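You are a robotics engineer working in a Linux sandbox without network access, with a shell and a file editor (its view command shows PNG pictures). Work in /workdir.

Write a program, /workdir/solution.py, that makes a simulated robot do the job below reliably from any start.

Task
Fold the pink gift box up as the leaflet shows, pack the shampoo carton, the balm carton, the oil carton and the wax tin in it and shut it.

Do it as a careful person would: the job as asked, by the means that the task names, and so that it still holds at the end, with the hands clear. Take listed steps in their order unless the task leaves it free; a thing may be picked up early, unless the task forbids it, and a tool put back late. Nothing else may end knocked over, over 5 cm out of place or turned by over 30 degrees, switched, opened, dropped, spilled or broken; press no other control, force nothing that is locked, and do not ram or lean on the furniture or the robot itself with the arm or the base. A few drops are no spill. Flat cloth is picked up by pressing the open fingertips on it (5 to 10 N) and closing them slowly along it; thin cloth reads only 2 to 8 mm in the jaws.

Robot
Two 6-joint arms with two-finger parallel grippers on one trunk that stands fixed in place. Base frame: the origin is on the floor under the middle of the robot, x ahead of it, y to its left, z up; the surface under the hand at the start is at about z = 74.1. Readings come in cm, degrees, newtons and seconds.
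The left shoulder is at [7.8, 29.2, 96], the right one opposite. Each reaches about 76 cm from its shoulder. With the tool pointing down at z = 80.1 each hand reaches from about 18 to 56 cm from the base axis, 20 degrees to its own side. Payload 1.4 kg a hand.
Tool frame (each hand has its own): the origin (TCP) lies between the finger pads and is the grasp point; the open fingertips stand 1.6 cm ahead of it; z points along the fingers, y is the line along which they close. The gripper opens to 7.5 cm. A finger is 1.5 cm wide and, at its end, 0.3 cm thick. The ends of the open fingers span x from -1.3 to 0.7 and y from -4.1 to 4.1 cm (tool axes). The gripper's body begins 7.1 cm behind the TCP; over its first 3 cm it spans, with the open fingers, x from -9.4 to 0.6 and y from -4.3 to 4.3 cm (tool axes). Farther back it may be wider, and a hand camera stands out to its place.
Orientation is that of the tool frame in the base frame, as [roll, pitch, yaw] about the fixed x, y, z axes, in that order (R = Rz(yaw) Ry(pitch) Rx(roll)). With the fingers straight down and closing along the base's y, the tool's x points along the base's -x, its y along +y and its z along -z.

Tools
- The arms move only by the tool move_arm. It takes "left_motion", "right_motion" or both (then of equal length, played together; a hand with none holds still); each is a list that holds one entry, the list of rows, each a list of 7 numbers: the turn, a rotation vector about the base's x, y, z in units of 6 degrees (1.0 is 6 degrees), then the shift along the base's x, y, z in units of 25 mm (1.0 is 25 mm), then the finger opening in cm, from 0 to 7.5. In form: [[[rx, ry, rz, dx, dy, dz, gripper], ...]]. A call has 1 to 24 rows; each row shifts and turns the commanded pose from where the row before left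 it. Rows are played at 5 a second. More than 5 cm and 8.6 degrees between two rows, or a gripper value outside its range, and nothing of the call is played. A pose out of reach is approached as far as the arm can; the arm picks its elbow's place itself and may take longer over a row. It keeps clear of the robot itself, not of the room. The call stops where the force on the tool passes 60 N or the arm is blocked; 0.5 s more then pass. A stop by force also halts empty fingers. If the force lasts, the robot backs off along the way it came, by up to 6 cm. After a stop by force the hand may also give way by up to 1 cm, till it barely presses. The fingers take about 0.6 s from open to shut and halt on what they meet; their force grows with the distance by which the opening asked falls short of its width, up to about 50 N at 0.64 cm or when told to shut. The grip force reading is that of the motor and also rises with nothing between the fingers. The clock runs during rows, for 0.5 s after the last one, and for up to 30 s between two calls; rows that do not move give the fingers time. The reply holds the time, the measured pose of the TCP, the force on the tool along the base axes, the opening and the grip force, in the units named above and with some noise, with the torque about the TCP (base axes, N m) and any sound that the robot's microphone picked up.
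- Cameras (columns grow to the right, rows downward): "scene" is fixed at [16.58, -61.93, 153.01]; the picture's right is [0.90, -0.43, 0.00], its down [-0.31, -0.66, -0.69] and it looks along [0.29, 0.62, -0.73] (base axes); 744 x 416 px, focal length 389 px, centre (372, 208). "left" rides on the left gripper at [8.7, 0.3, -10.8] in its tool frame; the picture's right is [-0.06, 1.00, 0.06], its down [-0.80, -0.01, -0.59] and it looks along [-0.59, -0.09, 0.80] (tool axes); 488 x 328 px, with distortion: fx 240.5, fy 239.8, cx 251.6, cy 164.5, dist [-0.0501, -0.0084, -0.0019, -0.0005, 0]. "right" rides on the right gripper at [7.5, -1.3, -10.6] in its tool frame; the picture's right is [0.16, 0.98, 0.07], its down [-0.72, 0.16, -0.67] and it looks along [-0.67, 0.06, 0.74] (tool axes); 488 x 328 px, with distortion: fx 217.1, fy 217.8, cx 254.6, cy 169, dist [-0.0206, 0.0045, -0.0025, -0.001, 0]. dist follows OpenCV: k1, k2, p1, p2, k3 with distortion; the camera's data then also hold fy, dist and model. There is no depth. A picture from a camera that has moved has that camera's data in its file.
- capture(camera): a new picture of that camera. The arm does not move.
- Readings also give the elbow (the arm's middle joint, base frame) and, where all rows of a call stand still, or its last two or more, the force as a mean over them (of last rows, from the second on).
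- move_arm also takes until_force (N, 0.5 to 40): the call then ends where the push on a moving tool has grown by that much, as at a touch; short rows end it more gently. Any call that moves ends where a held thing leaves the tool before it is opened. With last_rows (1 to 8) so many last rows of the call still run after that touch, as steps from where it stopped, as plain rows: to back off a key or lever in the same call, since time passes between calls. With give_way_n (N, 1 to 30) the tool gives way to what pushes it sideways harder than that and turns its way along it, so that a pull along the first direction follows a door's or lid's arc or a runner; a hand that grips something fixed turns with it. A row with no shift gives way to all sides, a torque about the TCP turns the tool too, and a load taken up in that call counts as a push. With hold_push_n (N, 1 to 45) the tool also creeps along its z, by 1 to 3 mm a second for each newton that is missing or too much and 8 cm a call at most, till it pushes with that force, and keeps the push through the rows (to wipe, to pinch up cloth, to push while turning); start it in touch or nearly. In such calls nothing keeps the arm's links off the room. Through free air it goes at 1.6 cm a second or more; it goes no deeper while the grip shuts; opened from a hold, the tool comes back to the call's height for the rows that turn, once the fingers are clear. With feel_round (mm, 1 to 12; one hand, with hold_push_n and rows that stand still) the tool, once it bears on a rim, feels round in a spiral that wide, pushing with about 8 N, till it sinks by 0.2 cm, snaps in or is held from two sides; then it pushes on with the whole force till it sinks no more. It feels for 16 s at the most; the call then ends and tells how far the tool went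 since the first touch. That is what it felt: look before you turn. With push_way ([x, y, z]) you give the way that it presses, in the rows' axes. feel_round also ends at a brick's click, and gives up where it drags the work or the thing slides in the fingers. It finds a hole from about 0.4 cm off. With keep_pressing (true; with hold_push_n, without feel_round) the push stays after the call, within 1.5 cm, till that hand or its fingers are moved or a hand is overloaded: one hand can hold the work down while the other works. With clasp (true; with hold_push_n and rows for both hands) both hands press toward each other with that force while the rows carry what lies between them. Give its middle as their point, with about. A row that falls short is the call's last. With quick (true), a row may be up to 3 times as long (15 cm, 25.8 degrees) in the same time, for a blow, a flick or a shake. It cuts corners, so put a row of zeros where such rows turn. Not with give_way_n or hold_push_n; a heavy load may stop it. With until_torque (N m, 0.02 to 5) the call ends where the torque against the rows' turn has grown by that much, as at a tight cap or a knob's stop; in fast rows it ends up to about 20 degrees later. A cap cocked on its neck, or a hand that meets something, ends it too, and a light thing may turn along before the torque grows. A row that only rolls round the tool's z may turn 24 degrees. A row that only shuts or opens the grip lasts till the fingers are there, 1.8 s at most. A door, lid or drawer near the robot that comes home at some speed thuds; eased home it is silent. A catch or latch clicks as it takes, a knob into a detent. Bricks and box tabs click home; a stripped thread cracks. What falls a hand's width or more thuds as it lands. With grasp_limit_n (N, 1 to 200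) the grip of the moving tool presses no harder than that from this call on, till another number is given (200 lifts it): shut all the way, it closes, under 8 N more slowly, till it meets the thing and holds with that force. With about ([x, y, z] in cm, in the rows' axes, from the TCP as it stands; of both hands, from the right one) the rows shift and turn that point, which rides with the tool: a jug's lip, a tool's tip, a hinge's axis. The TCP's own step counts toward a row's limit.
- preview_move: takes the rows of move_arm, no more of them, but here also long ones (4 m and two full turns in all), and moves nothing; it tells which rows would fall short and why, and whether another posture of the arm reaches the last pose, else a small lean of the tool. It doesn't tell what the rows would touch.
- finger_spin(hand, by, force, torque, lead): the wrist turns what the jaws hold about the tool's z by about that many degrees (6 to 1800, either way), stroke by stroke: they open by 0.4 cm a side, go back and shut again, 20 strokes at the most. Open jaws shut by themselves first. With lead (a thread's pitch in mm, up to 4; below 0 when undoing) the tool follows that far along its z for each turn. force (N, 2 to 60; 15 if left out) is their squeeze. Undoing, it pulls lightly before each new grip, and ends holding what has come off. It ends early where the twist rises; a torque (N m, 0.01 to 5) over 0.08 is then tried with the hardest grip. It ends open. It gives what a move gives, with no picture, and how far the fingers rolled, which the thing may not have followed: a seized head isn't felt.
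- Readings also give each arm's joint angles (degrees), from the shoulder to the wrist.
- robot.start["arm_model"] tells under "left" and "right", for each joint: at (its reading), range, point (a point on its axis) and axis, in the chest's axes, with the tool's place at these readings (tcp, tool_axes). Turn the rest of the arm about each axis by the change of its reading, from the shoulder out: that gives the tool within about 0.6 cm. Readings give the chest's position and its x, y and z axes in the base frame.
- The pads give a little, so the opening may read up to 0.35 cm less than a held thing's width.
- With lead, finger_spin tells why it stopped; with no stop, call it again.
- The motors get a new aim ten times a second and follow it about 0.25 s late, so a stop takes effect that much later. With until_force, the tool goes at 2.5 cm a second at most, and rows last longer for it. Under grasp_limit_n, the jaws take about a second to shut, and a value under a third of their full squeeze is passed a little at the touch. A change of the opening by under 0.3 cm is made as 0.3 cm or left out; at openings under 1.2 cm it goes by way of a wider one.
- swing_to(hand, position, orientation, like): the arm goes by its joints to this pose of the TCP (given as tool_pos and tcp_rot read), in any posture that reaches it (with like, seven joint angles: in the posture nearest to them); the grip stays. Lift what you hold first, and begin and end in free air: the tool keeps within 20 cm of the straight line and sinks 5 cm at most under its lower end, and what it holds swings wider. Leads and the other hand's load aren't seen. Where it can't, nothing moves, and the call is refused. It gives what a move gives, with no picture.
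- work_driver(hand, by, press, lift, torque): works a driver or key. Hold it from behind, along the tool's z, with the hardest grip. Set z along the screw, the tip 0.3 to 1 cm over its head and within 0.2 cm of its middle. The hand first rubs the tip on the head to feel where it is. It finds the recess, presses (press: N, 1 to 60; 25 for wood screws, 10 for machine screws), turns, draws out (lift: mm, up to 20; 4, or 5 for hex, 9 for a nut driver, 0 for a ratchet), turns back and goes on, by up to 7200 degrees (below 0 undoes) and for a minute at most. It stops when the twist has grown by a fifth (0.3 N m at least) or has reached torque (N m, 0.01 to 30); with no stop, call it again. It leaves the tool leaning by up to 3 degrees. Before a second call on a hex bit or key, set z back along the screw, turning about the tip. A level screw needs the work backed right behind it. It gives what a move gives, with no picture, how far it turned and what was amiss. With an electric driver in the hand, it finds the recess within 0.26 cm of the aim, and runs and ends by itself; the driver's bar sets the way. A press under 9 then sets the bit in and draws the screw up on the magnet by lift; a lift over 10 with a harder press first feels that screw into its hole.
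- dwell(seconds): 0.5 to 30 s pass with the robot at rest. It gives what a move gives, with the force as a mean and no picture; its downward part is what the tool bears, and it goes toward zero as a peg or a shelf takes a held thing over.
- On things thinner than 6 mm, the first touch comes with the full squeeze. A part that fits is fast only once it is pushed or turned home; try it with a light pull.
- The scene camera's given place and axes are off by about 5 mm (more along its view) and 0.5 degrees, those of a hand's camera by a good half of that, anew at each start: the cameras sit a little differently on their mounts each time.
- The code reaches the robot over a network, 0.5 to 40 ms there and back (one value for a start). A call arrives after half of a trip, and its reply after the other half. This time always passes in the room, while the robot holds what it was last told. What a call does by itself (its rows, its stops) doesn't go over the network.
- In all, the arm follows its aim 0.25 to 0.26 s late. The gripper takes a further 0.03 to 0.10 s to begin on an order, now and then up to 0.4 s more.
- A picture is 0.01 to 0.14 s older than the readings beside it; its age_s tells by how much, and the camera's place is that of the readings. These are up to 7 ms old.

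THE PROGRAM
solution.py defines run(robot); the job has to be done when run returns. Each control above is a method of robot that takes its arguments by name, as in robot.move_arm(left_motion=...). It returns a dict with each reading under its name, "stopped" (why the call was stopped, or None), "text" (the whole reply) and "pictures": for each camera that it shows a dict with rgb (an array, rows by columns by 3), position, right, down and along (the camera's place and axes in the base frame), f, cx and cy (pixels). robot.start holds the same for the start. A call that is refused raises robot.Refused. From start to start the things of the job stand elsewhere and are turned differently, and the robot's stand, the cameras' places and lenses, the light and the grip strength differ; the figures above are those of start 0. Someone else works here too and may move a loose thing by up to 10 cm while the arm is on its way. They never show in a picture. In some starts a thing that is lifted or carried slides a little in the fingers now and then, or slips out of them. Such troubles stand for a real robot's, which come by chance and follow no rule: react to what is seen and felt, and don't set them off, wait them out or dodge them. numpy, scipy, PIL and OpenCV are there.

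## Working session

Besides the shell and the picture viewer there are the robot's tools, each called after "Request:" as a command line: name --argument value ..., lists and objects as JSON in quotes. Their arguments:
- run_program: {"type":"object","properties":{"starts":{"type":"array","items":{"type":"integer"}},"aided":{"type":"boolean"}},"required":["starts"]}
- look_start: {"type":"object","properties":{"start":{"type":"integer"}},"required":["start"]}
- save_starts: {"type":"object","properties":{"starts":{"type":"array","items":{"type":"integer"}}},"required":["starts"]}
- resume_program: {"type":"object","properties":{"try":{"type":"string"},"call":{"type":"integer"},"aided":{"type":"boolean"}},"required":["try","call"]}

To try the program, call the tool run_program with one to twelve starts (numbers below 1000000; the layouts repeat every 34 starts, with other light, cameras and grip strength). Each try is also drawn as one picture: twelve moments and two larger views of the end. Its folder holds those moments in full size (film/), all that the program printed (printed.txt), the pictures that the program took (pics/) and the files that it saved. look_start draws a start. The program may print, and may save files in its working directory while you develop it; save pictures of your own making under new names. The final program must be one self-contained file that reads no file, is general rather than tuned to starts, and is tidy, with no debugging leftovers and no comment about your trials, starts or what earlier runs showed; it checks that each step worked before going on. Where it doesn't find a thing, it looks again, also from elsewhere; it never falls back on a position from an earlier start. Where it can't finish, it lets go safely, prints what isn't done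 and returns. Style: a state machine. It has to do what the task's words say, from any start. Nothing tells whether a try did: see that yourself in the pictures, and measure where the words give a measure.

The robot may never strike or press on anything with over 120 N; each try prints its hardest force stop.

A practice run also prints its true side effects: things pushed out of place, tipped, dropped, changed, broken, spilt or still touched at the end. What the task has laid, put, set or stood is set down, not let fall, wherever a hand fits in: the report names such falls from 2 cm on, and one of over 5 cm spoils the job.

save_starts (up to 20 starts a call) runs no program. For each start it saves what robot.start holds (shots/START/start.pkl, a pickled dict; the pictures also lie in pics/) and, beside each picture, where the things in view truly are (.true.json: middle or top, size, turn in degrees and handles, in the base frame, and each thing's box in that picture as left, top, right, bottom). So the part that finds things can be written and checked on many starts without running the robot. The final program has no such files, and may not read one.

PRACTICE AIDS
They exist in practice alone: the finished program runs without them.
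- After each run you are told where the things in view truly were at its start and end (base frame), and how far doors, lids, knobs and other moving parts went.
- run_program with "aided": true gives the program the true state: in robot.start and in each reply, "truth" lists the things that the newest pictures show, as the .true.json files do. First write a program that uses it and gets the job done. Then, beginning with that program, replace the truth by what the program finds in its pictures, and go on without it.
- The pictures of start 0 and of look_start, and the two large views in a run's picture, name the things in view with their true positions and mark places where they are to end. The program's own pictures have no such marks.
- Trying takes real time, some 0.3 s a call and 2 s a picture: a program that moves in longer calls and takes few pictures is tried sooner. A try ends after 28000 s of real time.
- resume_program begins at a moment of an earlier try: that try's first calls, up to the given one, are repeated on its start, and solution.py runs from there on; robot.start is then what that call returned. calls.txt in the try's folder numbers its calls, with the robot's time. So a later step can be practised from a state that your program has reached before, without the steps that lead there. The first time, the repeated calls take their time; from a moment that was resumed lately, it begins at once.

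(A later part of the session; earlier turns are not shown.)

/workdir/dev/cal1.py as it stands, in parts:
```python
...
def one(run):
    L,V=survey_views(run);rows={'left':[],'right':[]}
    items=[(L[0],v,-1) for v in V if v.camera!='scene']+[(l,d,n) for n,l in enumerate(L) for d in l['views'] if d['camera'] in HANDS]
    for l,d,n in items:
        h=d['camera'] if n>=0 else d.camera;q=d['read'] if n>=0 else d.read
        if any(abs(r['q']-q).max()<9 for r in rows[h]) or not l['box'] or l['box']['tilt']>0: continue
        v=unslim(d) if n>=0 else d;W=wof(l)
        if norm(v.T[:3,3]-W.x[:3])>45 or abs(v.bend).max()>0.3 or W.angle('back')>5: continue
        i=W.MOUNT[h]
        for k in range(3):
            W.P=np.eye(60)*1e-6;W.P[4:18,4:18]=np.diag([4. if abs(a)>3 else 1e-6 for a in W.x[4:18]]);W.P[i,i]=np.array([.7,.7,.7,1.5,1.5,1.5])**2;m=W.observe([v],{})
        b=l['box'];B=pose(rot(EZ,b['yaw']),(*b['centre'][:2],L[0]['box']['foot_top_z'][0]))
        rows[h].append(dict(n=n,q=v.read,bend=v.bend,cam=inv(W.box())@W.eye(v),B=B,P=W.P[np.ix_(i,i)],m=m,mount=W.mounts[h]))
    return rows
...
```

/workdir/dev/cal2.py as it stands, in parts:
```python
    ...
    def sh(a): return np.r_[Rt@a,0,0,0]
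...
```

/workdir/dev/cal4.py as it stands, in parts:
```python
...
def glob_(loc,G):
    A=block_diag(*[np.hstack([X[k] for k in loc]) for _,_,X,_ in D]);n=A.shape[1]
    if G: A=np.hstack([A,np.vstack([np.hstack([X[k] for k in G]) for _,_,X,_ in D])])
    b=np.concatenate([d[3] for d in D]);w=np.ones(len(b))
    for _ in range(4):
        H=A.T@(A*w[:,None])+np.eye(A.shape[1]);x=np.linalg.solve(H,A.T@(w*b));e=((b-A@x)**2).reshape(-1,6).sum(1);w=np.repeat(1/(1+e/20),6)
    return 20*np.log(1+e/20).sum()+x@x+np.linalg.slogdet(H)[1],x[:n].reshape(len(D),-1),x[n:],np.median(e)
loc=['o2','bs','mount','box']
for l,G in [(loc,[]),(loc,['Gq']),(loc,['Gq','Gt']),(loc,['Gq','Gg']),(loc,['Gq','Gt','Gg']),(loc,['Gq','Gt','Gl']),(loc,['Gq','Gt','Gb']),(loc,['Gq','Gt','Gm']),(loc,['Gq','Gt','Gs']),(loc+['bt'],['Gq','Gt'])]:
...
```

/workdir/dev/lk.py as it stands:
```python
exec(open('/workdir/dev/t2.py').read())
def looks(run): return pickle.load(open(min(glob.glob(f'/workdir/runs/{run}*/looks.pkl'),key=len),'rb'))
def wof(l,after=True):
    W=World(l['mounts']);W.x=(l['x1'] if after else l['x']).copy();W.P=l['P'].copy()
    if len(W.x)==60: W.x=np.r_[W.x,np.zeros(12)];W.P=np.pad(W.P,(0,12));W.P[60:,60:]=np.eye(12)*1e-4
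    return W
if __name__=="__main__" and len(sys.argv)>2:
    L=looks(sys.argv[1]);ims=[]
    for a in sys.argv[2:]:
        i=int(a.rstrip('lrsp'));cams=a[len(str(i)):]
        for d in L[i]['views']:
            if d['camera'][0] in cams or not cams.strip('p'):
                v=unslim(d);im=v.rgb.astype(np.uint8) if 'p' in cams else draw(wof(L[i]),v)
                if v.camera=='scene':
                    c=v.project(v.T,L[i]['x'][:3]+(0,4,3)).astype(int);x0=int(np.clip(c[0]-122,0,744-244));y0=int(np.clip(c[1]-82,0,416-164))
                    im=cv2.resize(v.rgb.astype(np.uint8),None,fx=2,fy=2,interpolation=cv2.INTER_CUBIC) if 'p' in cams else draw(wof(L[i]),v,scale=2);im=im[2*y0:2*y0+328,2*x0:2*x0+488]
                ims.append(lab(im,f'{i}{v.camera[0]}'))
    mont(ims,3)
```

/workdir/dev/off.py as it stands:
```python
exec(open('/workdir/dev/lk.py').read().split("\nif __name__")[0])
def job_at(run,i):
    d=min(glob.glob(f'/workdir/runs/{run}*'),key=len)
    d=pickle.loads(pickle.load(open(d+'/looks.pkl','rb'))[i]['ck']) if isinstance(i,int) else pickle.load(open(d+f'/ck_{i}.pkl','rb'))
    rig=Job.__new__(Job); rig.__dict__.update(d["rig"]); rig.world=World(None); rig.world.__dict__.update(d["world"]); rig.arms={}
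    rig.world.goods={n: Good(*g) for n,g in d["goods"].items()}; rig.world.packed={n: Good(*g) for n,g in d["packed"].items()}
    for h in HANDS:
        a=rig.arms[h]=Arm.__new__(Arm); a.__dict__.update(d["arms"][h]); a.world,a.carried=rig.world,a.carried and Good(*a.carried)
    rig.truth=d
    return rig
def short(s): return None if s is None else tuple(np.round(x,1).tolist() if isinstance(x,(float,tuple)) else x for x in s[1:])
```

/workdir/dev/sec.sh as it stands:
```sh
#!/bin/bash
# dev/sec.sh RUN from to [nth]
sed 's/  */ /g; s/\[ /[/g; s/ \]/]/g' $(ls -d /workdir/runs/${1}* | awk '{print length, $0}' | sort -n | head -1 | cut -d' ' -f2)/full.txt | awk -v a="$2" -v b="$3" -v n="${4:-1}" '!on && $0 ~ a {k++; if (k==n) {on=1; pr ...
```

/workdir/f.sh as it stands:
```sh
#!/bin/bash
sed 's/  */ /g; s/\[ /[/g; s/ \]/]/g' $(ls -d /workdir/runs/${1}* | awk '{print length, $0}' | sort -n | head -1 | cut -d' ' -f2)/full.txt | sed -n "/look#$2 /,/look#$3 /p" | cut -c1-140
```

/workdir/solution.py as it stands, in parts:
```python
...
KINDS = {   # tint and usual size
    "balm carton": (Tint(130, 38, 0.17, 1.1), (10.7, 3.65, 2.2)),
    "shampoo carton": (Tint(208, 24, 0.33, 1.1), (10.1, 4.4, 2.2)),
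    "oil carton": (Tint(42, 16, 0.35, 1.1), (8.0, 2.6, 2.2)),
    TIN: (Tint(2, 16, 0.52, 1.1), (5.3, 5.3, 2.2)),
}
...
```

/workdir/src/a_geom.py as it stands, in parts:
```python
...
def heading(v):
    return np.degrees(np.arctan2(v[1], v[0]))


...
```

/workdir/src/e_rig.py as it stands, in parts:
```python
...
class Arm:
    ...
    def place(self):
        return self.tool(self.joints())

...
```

```bash
cd /workdir && sed -i 's/np.eye(60)\*1e-6/np.eye(72)*1e-6/; s/np.array(\[.7,.7,.7,1.5,1.5,1.5\])/np.array([1,1,1,1.5,1.5,1.5])/; s/^        b=l\[.box.\];B=/        if m<0.7: continue\n&/' dev/cal1.py && export OMP_NUM_THREADS=1 && time python3 dev/cal1.py 085_start1 085_start5 085_start6 085_start9 085_start13 085_start15 085_start19 085_start22 && cat > dev/cal5.py <<'E'
s=open('/workdir/dev/cal4.py').read().split("loc=['o2'")[0]
s=s.replace("      o2=J*","      tool=np.array([1.5*sh(a) for a in F[6][:3,:3].T]).T,rad=np.array([1.2*sh(F[0][:3,0]),0.5*sh(F[0][:3,1])]).T,lk=np.array([1.2*sh(F[1][:3,2]),1.2*sh(F[2][:3,0]),sh(F[3][:3,2]),sh(F[3][:3,0])]).T,o3=J[:,1:3]*[2,4],\n      o2=J*")
exec(s)
loc=['o2','bs','mount','box'];c0=glob_(loc,['Gq','Gt'])[0]
for k in ['tool','rad','lk','links','o3','scale','grav','tilt']:
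    c,x,g,e=glob_(loc+[k],['Gq','Gt']);print(k,round(c0-c),round(e,2), 'instead', round(c0-glob_(['o2','mount','box',k],['Gq','Gt'])[0]), x[[i for i,d in enumerate(D) if d[:2]==('085_start22','left')][0]][19:])
E
python3 dev/cal5.py
```

```text
{'085_start1': [7, 27], '085_start5': [27, 35], '085_start6': [36, 24], '085_start9': [12, 37], '085_start13': [31, 26], '085_start15': [19, 24], '085_start19': [18, 27], '085_start22': [34, 24]}
tool -111 3.03 instead -896 [ 0.01 -0.2   0.21]
rad 12 2.84 instead -385 [-0.7   0.99]
lk -69 2.74 instead -565 [-0.63 -0.5  -0.02 -0.02]
links 50 2.76 instead -544 [-1.76 -1.37 -0.09]
o3 -92 3.02 instead -694 [ 0.01 -0.  ]
scale -62 2.59 instead -671 [-0.71 -1.13 -1.32 -0.3  -0.65 -0.25]
grav -40 2.7 instead -769 [ 0.    0.32  0.68 -0.12  1.07  0.  ]
tilt -119 2.82 instead -845 [ 0.56  0.87  0.31 -0.29 -0.41 -0.04]
real	0m26.610s
user	0m50.116s
sys	0m0.711s
```

```bash
cd /workdir && cat > dev/pc.py <<'E'
import sys,glob,cv2,numpy as np
d='/workdir/runs/'+sys.argv[1]; caps=[int(l.split()[0]) for l in open(d+'/calls.txt') if 'capture' in l]
fs=sorted(glob.glob(d+'/pics/*.png'),key=lambda f:int(f.split('/')[-1].split('_')[0])); fs=fs[len(fs)-len(caps):]
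sel=[fs[caps.index(int(a))] for a in sys.argv[2:]]; print(sel)
cv2.imwrite('/workdir/v/a.png',np.hstack([cv2.resize(cv2.imread(f),(488,328)) for f in sel]))
E
python3 dev/pc.py 085_start13 873 875; ./f.sh 085_start19 113 115 | tail -22 | head -9 | cut -c1-120; ./f.sh 085_start19 57 60 | tail -22| cut -c1-130
```

```text
['/workdir/runs/085_start13/pics/904_right.png', '/workdir/runs/085_start13/pics/906_right.png']
CK fold_tucks c1023 t=1458 inner=96 rim=83 fe+=90 front=89 s-=89 be-=92 fe-=90 s+=89 back=34 w-=97 lid=-42 be+=92 flap=5
 cpu 37
== pack
 look#114 c1026 lrs 0.60 [-0.4 0.1 -0.3 0.2] be-:82/92 back:7/34 lid:-7/-42 be+:83/92 flap:48/55
 pick balm carton Grasp(hand='right', turn=0, lean=10)
 l [-15.9 23.2 17.3] m [0.6 0.2 -0.1] F [2 2 1] g7.5/0 
 r [1.2 -57.9 7.6] m [-0.3 0. 0.1] F [0 0 0] g6.0/0 
 r [1.9 -57.9 3.7] m [-0.1 -0. -0.2] F [0 1 0] g6.0/0 
 r [1.8 -57.8 3.7] m [-0.2 0. -0.2] F [-1 -1 0] g6.0/0 
 r [-0.2 -7.9 2.5] m [-0.2 -0.1 -0.3] F [1 0 -1] g0.9/35 inner=97
 r [-8.7 24.3 2.9] m [0.2 -0. -0.1] F [-2 -7 0] g0.9/35 box=39.6,15.7,-6,t0
 r [-0.1 -7.9 2.9] m [0.1 0. -0.] F [-4 -5 -1] g0.9/35 
 r [0.1 -7.8 2.8] m [0.2 0.1 -0.1] F [2 2 0] g3.5/0 
 r [0.4 -7.6 7.7] m [0.3 0.2 0.1] F [1 1 1] g3.5/0 
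 look#58 c523 lrs 0.49 [-0.3 0. 0. 0.3] back:76/42 lid:33/24
 r [-2.9 -52.2 17.6] m [-0.5 0. 0.2] F [-4 0 0] g3.5/0 
 l [-0.2 6.5 23.8] m [-0.2 -0.3 -0.6] F [3 -1 2] g7.5/0 back=43 box=42.2,10.2,-8,t0
 r [0.2 -2.6 13.5] m [0.2 0.4 -0.] F [1 1 0] g6.0/0 
 look#59 c529 lrs 0.30 [-0.4 0.1 0. 0.1] back:71/43 lid:44/25
SETBACK the box has been moved look_again ['fold_tucks', 'take_hold', 'look_again']
 cpu 108
== recover
 l [-3.9 11.2 23.3] m [-0.2 -0.2 -0.5] F [-3 0 -1] g7.5/0 
 r [-2.8 2.6 13.5] m [0.1 0.4 0.2] F [3 4 1] g6.0/0 
 l [-4.1 11. 22.8] m [-0.2 -0.2 -0.5] F [-1 0 0] g7.5/0 
 r [-2.5 2.9 13.7] m [0.3 0.3 0.2] F [1 1 1] g7.5/0 
 l [-4.2 10.8 22.3] m [-0.2 -0.2 -0.5] F [0 1 0] g7.5/0 
 r [-1.7 3.1 22.6] m [0.8 0.2 -0.1] F [2 2 2] g7.5/0 
 l [-13.7 24. 17.3] m [-0. -0.1 -0.1] F [0 0 -1] g7.5/0 back=36 lid=21
 r [-4.2 -47.1 17.6] m [-0.5 0.2 0.2] F [-1 0 -1] g7.5/0 
 look#60 c540 lrs 0.88 [-0.3 -0.1 0. -0.4] back:37/36 lid:19/21
```

View /workdir/v/a.png

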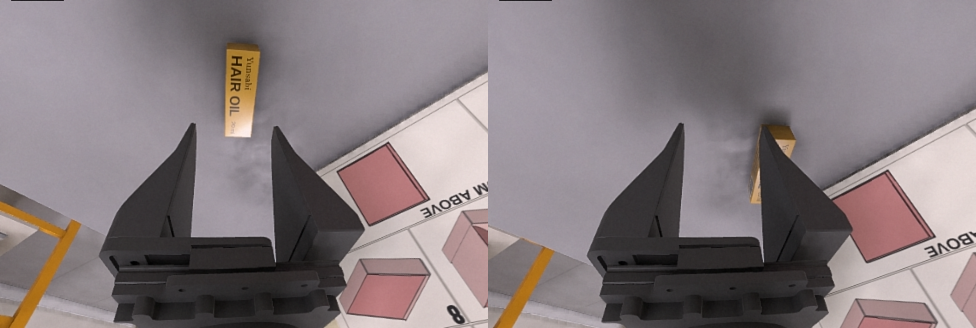

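```bash
cd /workdir && ./f.sh 085_start13 102 103 | head -9 | cut -c1-120;  grep capture runs/085_start13/calls.txt | awk '$1>893 && $1<906 {printf "%s ", $1}'; python3 - <<'E'
import sys
exec(open('/workdir/dev/off.py').read())
for n in (97,102,103,107):
    j=job_at('085_start13',n); g=j.world.goods.get('oil carton'); print(n,g and (g.place(),heading(g.T[:,0]),g.size))
L=looks('085_start13'); print({k:L[103]['things']['oil carton'][k] for k in ('centre','yaw','size')})
E
```

```text
 look#102 c902 lrs 0.82 [-0.2 0. -0.1 0.1] 
 pick oil carton Grasp(hand='right', turn=180, lean=10)
 r [21.8 -19.7 7.5] m [-0. -0.2 -0.] F [0 0 0] g4.9/0 
SETBACK the oil carton is not where it was confirm ['pack', 'f', 'pick']
 cpu 1
== recover
 l [-11.4 43.5 19.2] m [-0. 0.1 -0.1] F [3 1 1] g3.0/0 
 r [21.8 -19.7 7.6] m [0. 0. 0.1] F [7 1 0] g4.9/0 
 l [-11.5 43.7 19.2] m [-0.1 0.2 0.] F [1 0 1] g6.4/0 
894 897 898 899 900 901 902 904 97 (array([ 51.62, -31.23,  74.03]), np.float64(143.11461901580904), array([7.51, 2.52, 2.14]))
102 (array([ 57.73, -30.63,  74.01]), np.float64(141.47120689027017), array([7.52, 2.52, 2.14]))
103 (array([ 57.72, -30.64,  74.01]), np.float64(141.55740184206553), array([7.52, 2.52, 2.14]))
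107 (array([ 57.72, -30.62,  74.02]), np.float64(141.49424707809436), array([7.52, 2.52, 2.14]))
{'centre': [58.0, -31.0, 75.1], 'yaw': -40.0, 'size': [7.6, 2.5, 2.1]}
```

```bash
cd /workdir && python3 dev/pc.py 085_start13 904 && sed -n '/^class Tint/,/def lens/p' src/c_view.py; sed -n '/def tinted/,/def /p' src/c_view.py; grep -n "Tint =" src/*.py
```

```text
['/workdir/runs/085_start13/pics/935_right.png']
    def tinted(self, tint):
        """Mask of the pixels that have this tint."""
        hue, saturation, value = cv2.split(cv2.cvtColor(self.rgb, cv2.COLOR_RGB2HSV))
        return np.uint8((abs(wrap(hue - tint.hue)) < tint.spread) & (saturation > tint.palest)
                        & (saturation < tint.deepest) & (saturation * value > 9))

    def table_pixels(self, eye, z):
src/c_view.py:5:Tint = namedtuple("Tint", "hue spread palest deepest")
```

View /workdir/v/a.png

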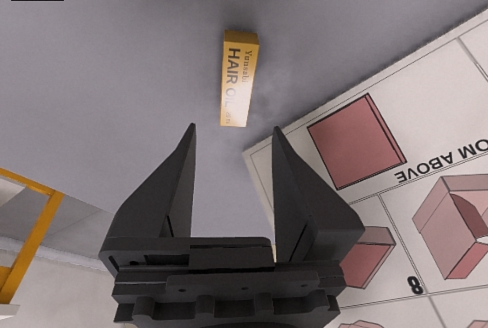

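```bash
cd /workdir && sed -n '/^class View/,/def lens/p' src/c_view.py; python3 - <<'E'
import cv2,numpy as np
a=cv2.imread('/workdir/runs/085_start13/pics/935_right.png')[...,::-1]
for y in range(45,126,13): print(y,a[y,226+ (125-y)//20],a[y,243+(125-y)//9],a[y,205])
print(a[200,400])
E
./f.sh 085_start19 55 58 | cut -c1-120 | tail -17
```

```text
class View:
    """One picture with its lens. T is the camera's pose as given; World.eye corrects it."""

    def __init__(self, camera, picture, gains=1):
        self.camera = camera
        self.rgb = cv2.GaussianBlur(np.float32(np.asarray(picture["rgb"], float) * gains), (0, 0), 0.7)
        self.size = np.array(self.rgb.shape[1::-1])
        u, _, vt = np.linalg.svd(np.column_stack([picture["right"], picture["down"], picture["along"]]))
        self.T = pose(u @ vt, picture["position"])
        self.f = np.array([picture["f"], picture.get("fy") or picture["f"]], float)
        self.centre = np.array([picture["cx"], picture["cy"]], float) - 0.5
        self.dist = np.zeros(5) if picture.get("dist") is None else np.asarray(picture["dist"], float)
        red, green, blue = cv2.split(self.rgb)
        self.pink = red - green - np.maximum(0, green - blue)
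        self.bright = self.rgb.max(2)
        self.free = np.ones(self.pink.shape, np.uint8)
        self.read = self.bend = None

    def lens(self, P):
45 [174 130  64] [167 125  57] [121 114 119]
58 [165 134  98] [179 136  72] [123 116 123]
71 [114  90  73] [207 167 124] [124 118 122]
84 [226 197 165] [232 217 207] [126 117 125]
97 [227 213 210] [231 216 214] [131 124 130]
110 [227 204 187] [232 217 214] [141 134 141]
123 [208 177 143] [230 215 209] [145 137 145]
[184 173 173]
 l [-0.5 31.9 11.1] m [-0.2 0.2 0.3] F [6 3 0] g0.2/0 
 r [2.3 -3.1 1.6] m [-1.3 -0.2 0.6] F [2 1 -3] g3.0/0 
 r [2.7 -3. 22.6] m [0.4 0.2 -0.9] F [-3 -2 0] g3.0/0 back=41 lid=24 box=39.1,-17.7,-19,t0
CK raise_back c508 t=760 inner=95 rim=84 fe+=90 front=89 s-=89 be-=92 fe-=90 s+=89 back=41 lid=24 be+=92 flap=20 w+=1 bo
 cpu 16
== fold_tucks
 drag [38.8 16. -5.5]
 l [-26. 46.3 16.3] m [0.2 0.5 -1.1] F [-1 0 0] g0.2/0 
 r [0.3 -7.7 15.3] m [0.3 0.1 -0.2] F [0 0 0] g3.6/0 
 look#57 c512 rs 0.50 [-0.4 0. 0. 0.] back:77/41 lid:34/24
 r [0. -7.8 5.8] m [0. 0. 0.] F [0 -1 -1] g3.6/0 
 r [-0.2 -7.9 2.5] m [-0.2 -0.1 -0.3] F [1 0 -1] g0.9/35 inner=97
 r [-8.7 24.3 2.9] m [0.2 -0. -0.1] F [-2 -7 0] g0.9/35 box=39.6,15.7,-6,t0
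 r [-0.1 -7.9 2.9] m [0.1 0. -0.] F [-4 -5 -1] g0.9/35 
 r [0.1 -7.8 2.8] m [0.2 0.1 -0.1] F [2 2 0] g3.5/0 
 r [0.4 -7.6 7.7] m [0.3 0.2 0.1] F [1 1 1] g3.5/0 
 look#58 c523 lrs 0.49 [-0.3 0. 0. 0.3] back:76/42 lid:33/24
```

```bash
cd /workdir && python3 - <<'E'
exec(open('/workdir/dev/off.py').read())
L=looks('085_start19')
for n in (1,56,58,61,114):
    j=job_at('085_start19',n); print(n,{k[:4]:(v['centre'][:2], np.round(j.world.goods[k].place()[:2]).tolist() if k in j.world.goods else None) for k,v in L[n]['things'].items() if k in KINDS})
E
dev/sec.sh 085_start5 "== shut" SETBACK | tail -42 | cut -c1-110
```

```text
1 {'sham': ([45.0, -36.3], None), 'balm': ([32.2, -47.1], None), 'oil ': ([36.0, 44.5], None), 'wax ': ([39.8, 29.9], None)}
56 {'sham': ([47.8, -44.1], [47.0, -44.0]), 'balm': ([32.2, -47.1], [32.0, -47.0]), 'oil ': ([36.0, 44.5], [36.0, 44.0]), 'wax ': ([39.8, 29.9], [40.0, 30.0])}
58 {'sham': ([47.8, -44.1], [47.0, -44.0]), 'balm': ([32.2, -47.1], [32.0, -47.0]), 'oil ': ([36.0, 44.5], [36.0, 44.0]), 'wax ': ([39.8, 29.9], [40.0, 30.0])}
61 {'sham': ([47.8, -44.1], [47.0, -44.0]), 'balm': ([32.2, -47.1], [32.0, -47.0]), 'oil ': ([36.0, 44.5], [36.0, 44.0]), 'wax ': ([39.8, 29.9], [40.0, 30.0])}
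114 {'sham': ([47.8, -44.1], [47.0, -44.0]), 'balm': ([32.2, -47.1], [32.0, -47.0]), 'oil ': ([36.0, 44.5], [36.0, 45.0]), 'wax ': ([39.8, 29.9], None)}
 look#89 c785 lrs 0.70 [-0.2 -0.4 0.1 -0.7] back:89/91 lid:64/63
 tuck_flap left back 0.0 -90 35 right front 2 90 -12 66
 r [2.1 -8.1 12.3] m [0.1 0.1 0.1] F [1 0 0] g0.2/0 
 r [2. -8.1 12.3] m [0. 0.1 0.1] F [2 -1 0] g0.2/0 
 r [2.1 -8.1 12.3] m [0.1 0. 0.1] F [-1 1 0] g0.2/0 
 look#90 c789 r 0.90 [-0.2 -0.3 0.1 -0.5] 
 r [1.8 -8.5 10.9] m [-0.2 -0. -0.2] F [-1 0 0] g0.2/0 
 r [1.9 -8.5 10.9] m [-0.1 -0. -0.2] F [1 0 1] g0.2/0 
 r [1.9 -8.5 11.] m [-0.1 0. -0.1] F [1 -1 -1] g0.2/0 
 r [2.1 -7.9 10.2] m [0.1 0.1 0.3] F [3 0 -1] g0.2/0 flap=64
 l [-0.1 3.2 7.7] m [-0.1 0.1 0.5] F [2 -3 -5] g6.2/0 
 r [2.1 -7.5 9.7] m [0.1 0.1 0.2] F [3 2 -1] g0.2/0 flap=76
 l [-0.1 3.2 7.7] m [-0.1 0.1 0.4] F [1 -3 -4] g6.2/1 
 r [2.1 -7.1 9.4] m [0.1 -0. 0.2] F [-1 3 -2] g0.2/0 flap=87
 l [-0.2 3.2 7.7] m [-0.2 0.1 0.4] F [3 -4 -4] g6.2/0 
 r [2.1 -6.5 9.1] m [0.1 0.1 0.1] F [1 3 -2] g0.2/0 flap=101
 l [-0.2 3.2 7.6] m [-0.2 0.1 0.3] F [3 -4 -4] g6.2/0 
 r [2.2 -6.5 9.1] m [0.2 0.1 0.2] F [0 3 -2] g0.2/0 
 l [-0.2 3.2 7.6] m [-0.2 0.1 0.4] F [2 -4 -5] g6.2/0 
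 look#91 c805 lrs 0.80 [-0.2 -0.2 0.1 -0.4] flap:103/101
 r [2.1 -6.6 9.] m [0.1 0. 0.1] F [0 4 -1] g0.2/0 
 l [-0.1 3.2 7.6] m [-0.1 0.1 0.3] F [-1 -2 -4] g6.2/0 
 r [2.1 -6.7 9.] m [0.1 0. 0.1] F [0 3 -2] g0.2/0 
 l [-0.1 3.2 7.6] m [-0.1 0.1 0.3] F [2 -2 -5] g6.2/0 
 look#92 c812 lrs 0.79 [-0.2 -0.2 0.1 -0.5] flap:103/101
 r [2.1 -7. 7.8] m [0.2 0.1 0.1] F [3 4 -2] g0.2/0 back=89 lid=71 flap=98
 l [-0.2 3.3 6.8] m [-0.3 0.4 -0.1] F [1 -3 -4] g6.2/0 be-=89 back=86 lid=77 flap=88
 r [2.1 -7.3 6.7] m [0.2 -0. 0.2] F [1 3 -1] g0.2/0 lid=79
 l [-0.4 3.1 6.5] m [-0.4 0.3 0.1] F [4 -6 -9] g6.2/0 back=89 lid=76 flap=91
 r [2.2 -7.3 6.7] m [0.2 0. 1.5] F [2 5 -7] g0.2/0 
 l [-0.4 3. 6.5] m [-0.4 0.3 0.5] F [4 -8 -11] g6.2/0 flap=93
 r [2.1 -9.2 8.] m [0.2 0.1 0.2] F [-1 -1 1] g0.2/0 lid=74
 l [-0.3 2.7 5.6] m [-0.3 0.1 0.1] F [4 -3 -6] g5.9/1 lid=84 flap=48
 r [2.1 -7.8 8.8] m [0.2 0. 0.3] F [1 1 0] g1.8/0 
 look#93 c824 lrs 0.75 [-0. -0.1 0.1 -0.8] lid:82/85 flap:90/47
 r [2.1 -7.9 5.6] m [0.1 -0.1 0.6] F [-1 1 -11] g1.8/0 lid=88 flap=10
 l [-0.5 5.5 4.5] m [-0. 0.3 -0.3] F [0 2 1] g5.9/0 
 l [-0.6 5.7 9.4] m [-0.1 0.2 -0.1] F [0 0 0] g7.5/0 
 r [1. -7. 6.1] m [-0.1 -0. 0.4] F [0 0 0] g1.8/0 flap=26
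 r [1.1 -6.9 8.6] m [0.1 0.1 0.1] F [0 0 0] g1.8/0 lid=78 flap=28
 look#94 c832 lrs 0.68 [-0.3 -0.4 0.1 -0.4] back:82/88 lid:83/78 flap:90/28
SETBACK the lid does not stay shut shut ['shut']
```

```bash
cd /workdir && sed 's/  */ /g; s/\[ /[/g; s/ \]/]/g' runs/085_start5/out.txt | sed -n '/look#94 /,/look#126 /p' | grep -v "cpu\|^CK" | sed 's/^ \([lr]\) \[\([^]]*\)\] m \[[^]]*\] F \[[^]]*\] g[0-9./]*/\1 \2:/' | cut -c1-100 | tr '\n' '|' | cut -c1-7000
```

```text
 look#94 c832 lrs 0.68 [-0.3 -0.4 0.1 -0.4] back:82/88 lid:83/78 flap:90/28|SETBACK the lid does not stay shut shut ['shut']|== recover| look#95 c843 lrs 0.79 [-0. -0.4 0.1 -0.5] back:51/49 lid:49/51 flap:90/30| look#96 c848 lrs 0.73 [-0.1 -0.3 0.1 -0.7] back:49/49 lid:51/51 flap:90/30| look#97 c851 lrs 0.72 [-0.1 -0.3 0.1 -0.8] flap:90/30|== fold_tucks| look#98 c854 lrs 0.85 [-0.1 -0.3 0.1 -0.8] flap:29/30| press right [0.0, -7.8, 5.0] 330 0 0.3 12| bear_down left flap 0 -90 12| ratchet left flap 0 -90 12 3.8 102| look#100 c878 ls 0.88 [-0.2 -0.3 0.1 -0.5] flap:102/103| look#101 c884 lrs 0.85 [-0.2 -0.4 0.1 -0.7] back:3/2 lid:6/6| look#102 c889 lrs 0.86 [-0.2 -0.3 0.1 -0.7] w+:94/94| look#103 c892 lrs 0.86 [-0.2 -0.3 0.1 -0.8] w-:94/94|== pack|== shut| raise_lid left back 0 -90 35 lid 28.2| look#105 c912 lrs 0.89 [-0.2 -0.2 0.1 -0.6] back:87/86 lid:42/43| look#106 c920 lrs 0.77 [-0.2 -0.4 0.1 -0.7] back:93/91 lid:51/54| look#107 c924 lrs 0.80 [-0.1 -0.4 0.1 -0.8] back:90/91 lid:62/62| look#108 c928 lrs 0.83 [-0.1 -0.4 0.1 -0.3] back:88/91 lid:67/65| tuck_flap left back 0.3 -90 35 right front 2 90 -12 77.0| look#110 c947 lrs 0.84 [-0.2 -0.3 0.1 0.1] flap:109/107| look#111 c954 lrs 0.86 [-0.2 -0.3 0.1 0.] flap:109/107| look#112 c966 lrs 0.88 [-0.2 -0.3 0.1 -0.1] lid:75/74 flap:90/103| look#113 c974 lrs 0.84 [-0.1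 -0.4 0.1 -0.2] back:74/78 lid:64/60 flap:90/97|SETBACK the lid does not stay shut shut ['shut']|== recover| look#114 c985 lrs 0.78 [-0. -0.5 0.1 -0.2] back:48/53 lid:63/58 flap:90/103| look#115 c990 lrs 0.65 [-0. -0.4 0.1 -0.2] back:45/53 lid:67/58 flap:90/103| look#116 c993 lrs 0.64 [-0.1 -0.3 0.1 -0.2] back:45/53 lid:67/58 flap:90/103|== fold_tucks| look#117 c997 lrs 0.79 [-0.1 -0.3 0.1 -0.2] flap:110/103| look#118 c1000 lrs 0.82 [-0.1 -0.3 0.1 -0.2] flap:109/103 w+:90/93| look#119 c1003 lrs 0.83 [-0.1 -0.3 0.1 -0.2] w-:93/93 flap:109/103|== pack|== shut| raise_lid left back 0 -90 35 lid 28.2| look#121 c1020 lrs 0.73 [-0.4 -0.3 0.1 0.2] be-:91/99 back:83/71 lid:46/59 be+:91/98| look#122 c1028 lrs 0.84 [-0.2 -0.2 0.1 -0.7] back:76/70 lid:53/59 be+:91/108| look#123 c1032 lrs 0.76 [-0.2 -0.3 0.1 -0.4] back:81/72 lid:49/58 be+:91/109| look#124 c1036 lrs 0.90 [-0.2 -0.1 0.1 0.1] back:84/76 lid:49/58 flap:107/113 be+:91/109| look#125 c1040 lrs 0.91 [-0.2 -0.1 0.1 -0.8] back:85/79 lid:51/58 flap:107/136 be+:91/110|SETBACK the lid does not come down set_ajar ['shut', 'set_ajar']|== recover| look#126 c1052 lrs 0.88 [-0.1 -0.2 0.1 -0.8] back:53/52 lid:54/54 be+:91/110|
```

```bash
cd /workdir && ./f.sh 085_start5 111 113 | cut -c1-100; ./f.sh 085_start5 99 100 | tail -14 | cut -c1-100
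```

```text
 look#111 c954 lrs 0.86 [-0.2 -0.3 0.1 0.] flap:109/107
 r [2. -6.8 7.6] m [0.1 0.3 0.2] F [0 0 0] g0.3/0 lid=68 flap=111
 l [0.1 2.2 7.5] m [0.4 -0.4 1.6] F [6 -3 -8] g6.0/0 
 r [2.1 -7. 6.5] m [0.1 0.2 0.2] F [-1 0 -1] g0.3/0 flap=109
 l [0.1 2.1 7.2] m [0.4 -0.5 1.7] F [5 -3 -9] g6.0/0 lid=71
 r [2.1 -7. 5.2] m [0.2 0.2 0.] F [0 1 -1] g0.3/0 flap=106
 l [0. 1.9 6.8] m [0.3 -0.6 1.7] F [2 -2 -8] g6.0/0 lid=75 flap=108
 r [2.1 -9.1 8.] m [0.2 0.2 0.3] F [0 0 0] g0.2/0 flap=103
 l [0. 2. 7.1] m [0.4 -0.6 1.6] F [3 0 -11] g6.0/0 lid=73
 r [2.1 -8.6 9.1] m [0.2 -0.9 0.6] F [2 2 -1] g1.8/0 
 look#112 c966 lrs 0.88 [-0.2 -0.3 0.1 -0.1] lid:75/74 flap:90/103
 r [2.2 -8.8 4.4] m [0.2 -1.1 -0.6] F [-4 2 -11] g1.8/0 back=88 lid=95 flap=97
 l [0. 4.9 6.3] m [-0. 0.1 0.1] F [-2 2 1] g6.0/0 
 l [0.2 5. 11.4] m [0.1 0.1 0.1] F [3 -2 1] g7.5/0 
 r [1.1 -8. 4.6] m [-0.1 -0.1 0.1] F [0 0 -1] g1.8/0 
 r [1.2 -7.6 11.4] m [0.1 0.4 -0.1] F [-1 0 -1] g1.8/0 back=78 lid=60
 look#113 c974 lrs 0.84 [-0.1 -0.4 0.1 -0.2] back:74/78 lid:64/60 flap:90/97
 ratchet left flap 0 -90 12 3.8 102
 l [-0.2 25.9 1.2] m [-0.2 1.3 0.1] F [1 -4 -3] g7.5/0 lid=0 flap=162
 l [-0.2 25.8 0.9] m [-0.2 1.2 -0.2] F [2 -5 -4] g7.5/0 flap=170
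 l [-0.2 25.4 0.9] m [-0.2 0.8 -0.2] F [2 -3 -2] g7.5/0 
 l [-0.1 25.3 0.7] m [-0.1 0.7 0.4] F [2 -4 -29] g7.5/0 flap=172
 l [-0.2 24.9 0.7] m [-0.2 0.4 0.4] F [1 -4 -28] g6.1/0 
 l [-0.1 24.6 0.7] m [-0.1 0.1 0.4] F [3 -4 -27] g4.3/0 back=0
 l [-0.1 25.3 1.] m [-0.1 0.7 0.7] F [2 -4 -28] g3.9/0 
 l [-0.1 25.3 1.] m [-0.1 0.7 0.7] F [-1 -3 -28] g3.9/0 
 l [-0.1 25.3 1.] m [-0.1 0.7 0.7] F [-1 -2 -27] g3.9/0 
 l [-0.1 25.2 0.8] m [-0.1 0.6 0.6] F [1 -2 -26] g7.4/0 rim=84
 l [0.4 23.4 2.3] m [0.4 -1.5 -0.2] F [0 0 0] g7.5/0 inner=95 back=2 lid=6 flap=105
 l [0.3 24.4 3.] m [0.3 -0.8 -0.] F [-1 1 1] g7.5/0 flap=103
 look#100 c878 ls 0.88 [-0.2 -0.3 0.1 -0.5] flap:102/103
```

```bash
cd /workdir && ls && wc src/*.py && cat mk.py
```

```text
__pycache__
b.sh
dev
f.sh
mk.py
o.sh
pics
runs
shots
solution.py
src
start0
v
   194    984   6498 src/a_geom.py
   120    684   5125 src/b_blank.py
   159   1144   8438 src/c_view.py
   295   1854  15494 src/d_world.py
    80    462   3640 src/e_goods.py
   383   2270  19685 src/e_rig.py
   213   1228  11292 src/f_pack.py
   586   3799  32455 src/g_fold.py
   309   1389  14755 src/h_job.py
    54    239   1954 src/i_run.py
  2393  14053 119336 total
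#!/usr/bin/env python3
import sys,glob,zlib,base64,py_compile,pickle
s="".join(open(f).read() for f in sorted(glob.glob('/workdir/src/[a-z]_*.py')))
if len(sys.argv)>1:
    s+=open('/workdir/dev/hook.py').read()+open('/workdir/dev/xl.py').read();ck=None
    if len(sys.argv)>2:
        d=glob.glob('/workdir/runs/%s*'%sys.argv[2]);d=min(d,key=len)
        ck=pickle.load(open(d+'/looks.pkl','rb'))[int(sys.argv[3])]['ck'] if sys.argv[3].isdigit() else open(d+'/ck_%s.pkl'%sys.argv[3],'rb').read()
        print(d.split('/')[-1],'call',pickle.loads(ck)['calls']);ck=base64.b64encode(zlib.compress(ck))
    s+="CK = %r\nSTART = %r\n"%(ck,sys.argv[4] if len(sys.argv)>4 else "SURVEY")+open('/workdir/dev/%s.py'%sys.argv[1]).read()
open('/workdir/solution.py','w').write(s);py_compile.compile('/workdir/solution.py',doraise=True)
import os
if os.environ.get('U'): s=s.replace('Dev.until = None\n','Dev.until = %r\n'%os.environ['U']);open('/workdir/solution.py','w').write(s)
exec(compile(s,'solution.py','exec'),{'__name__':'x'})
```

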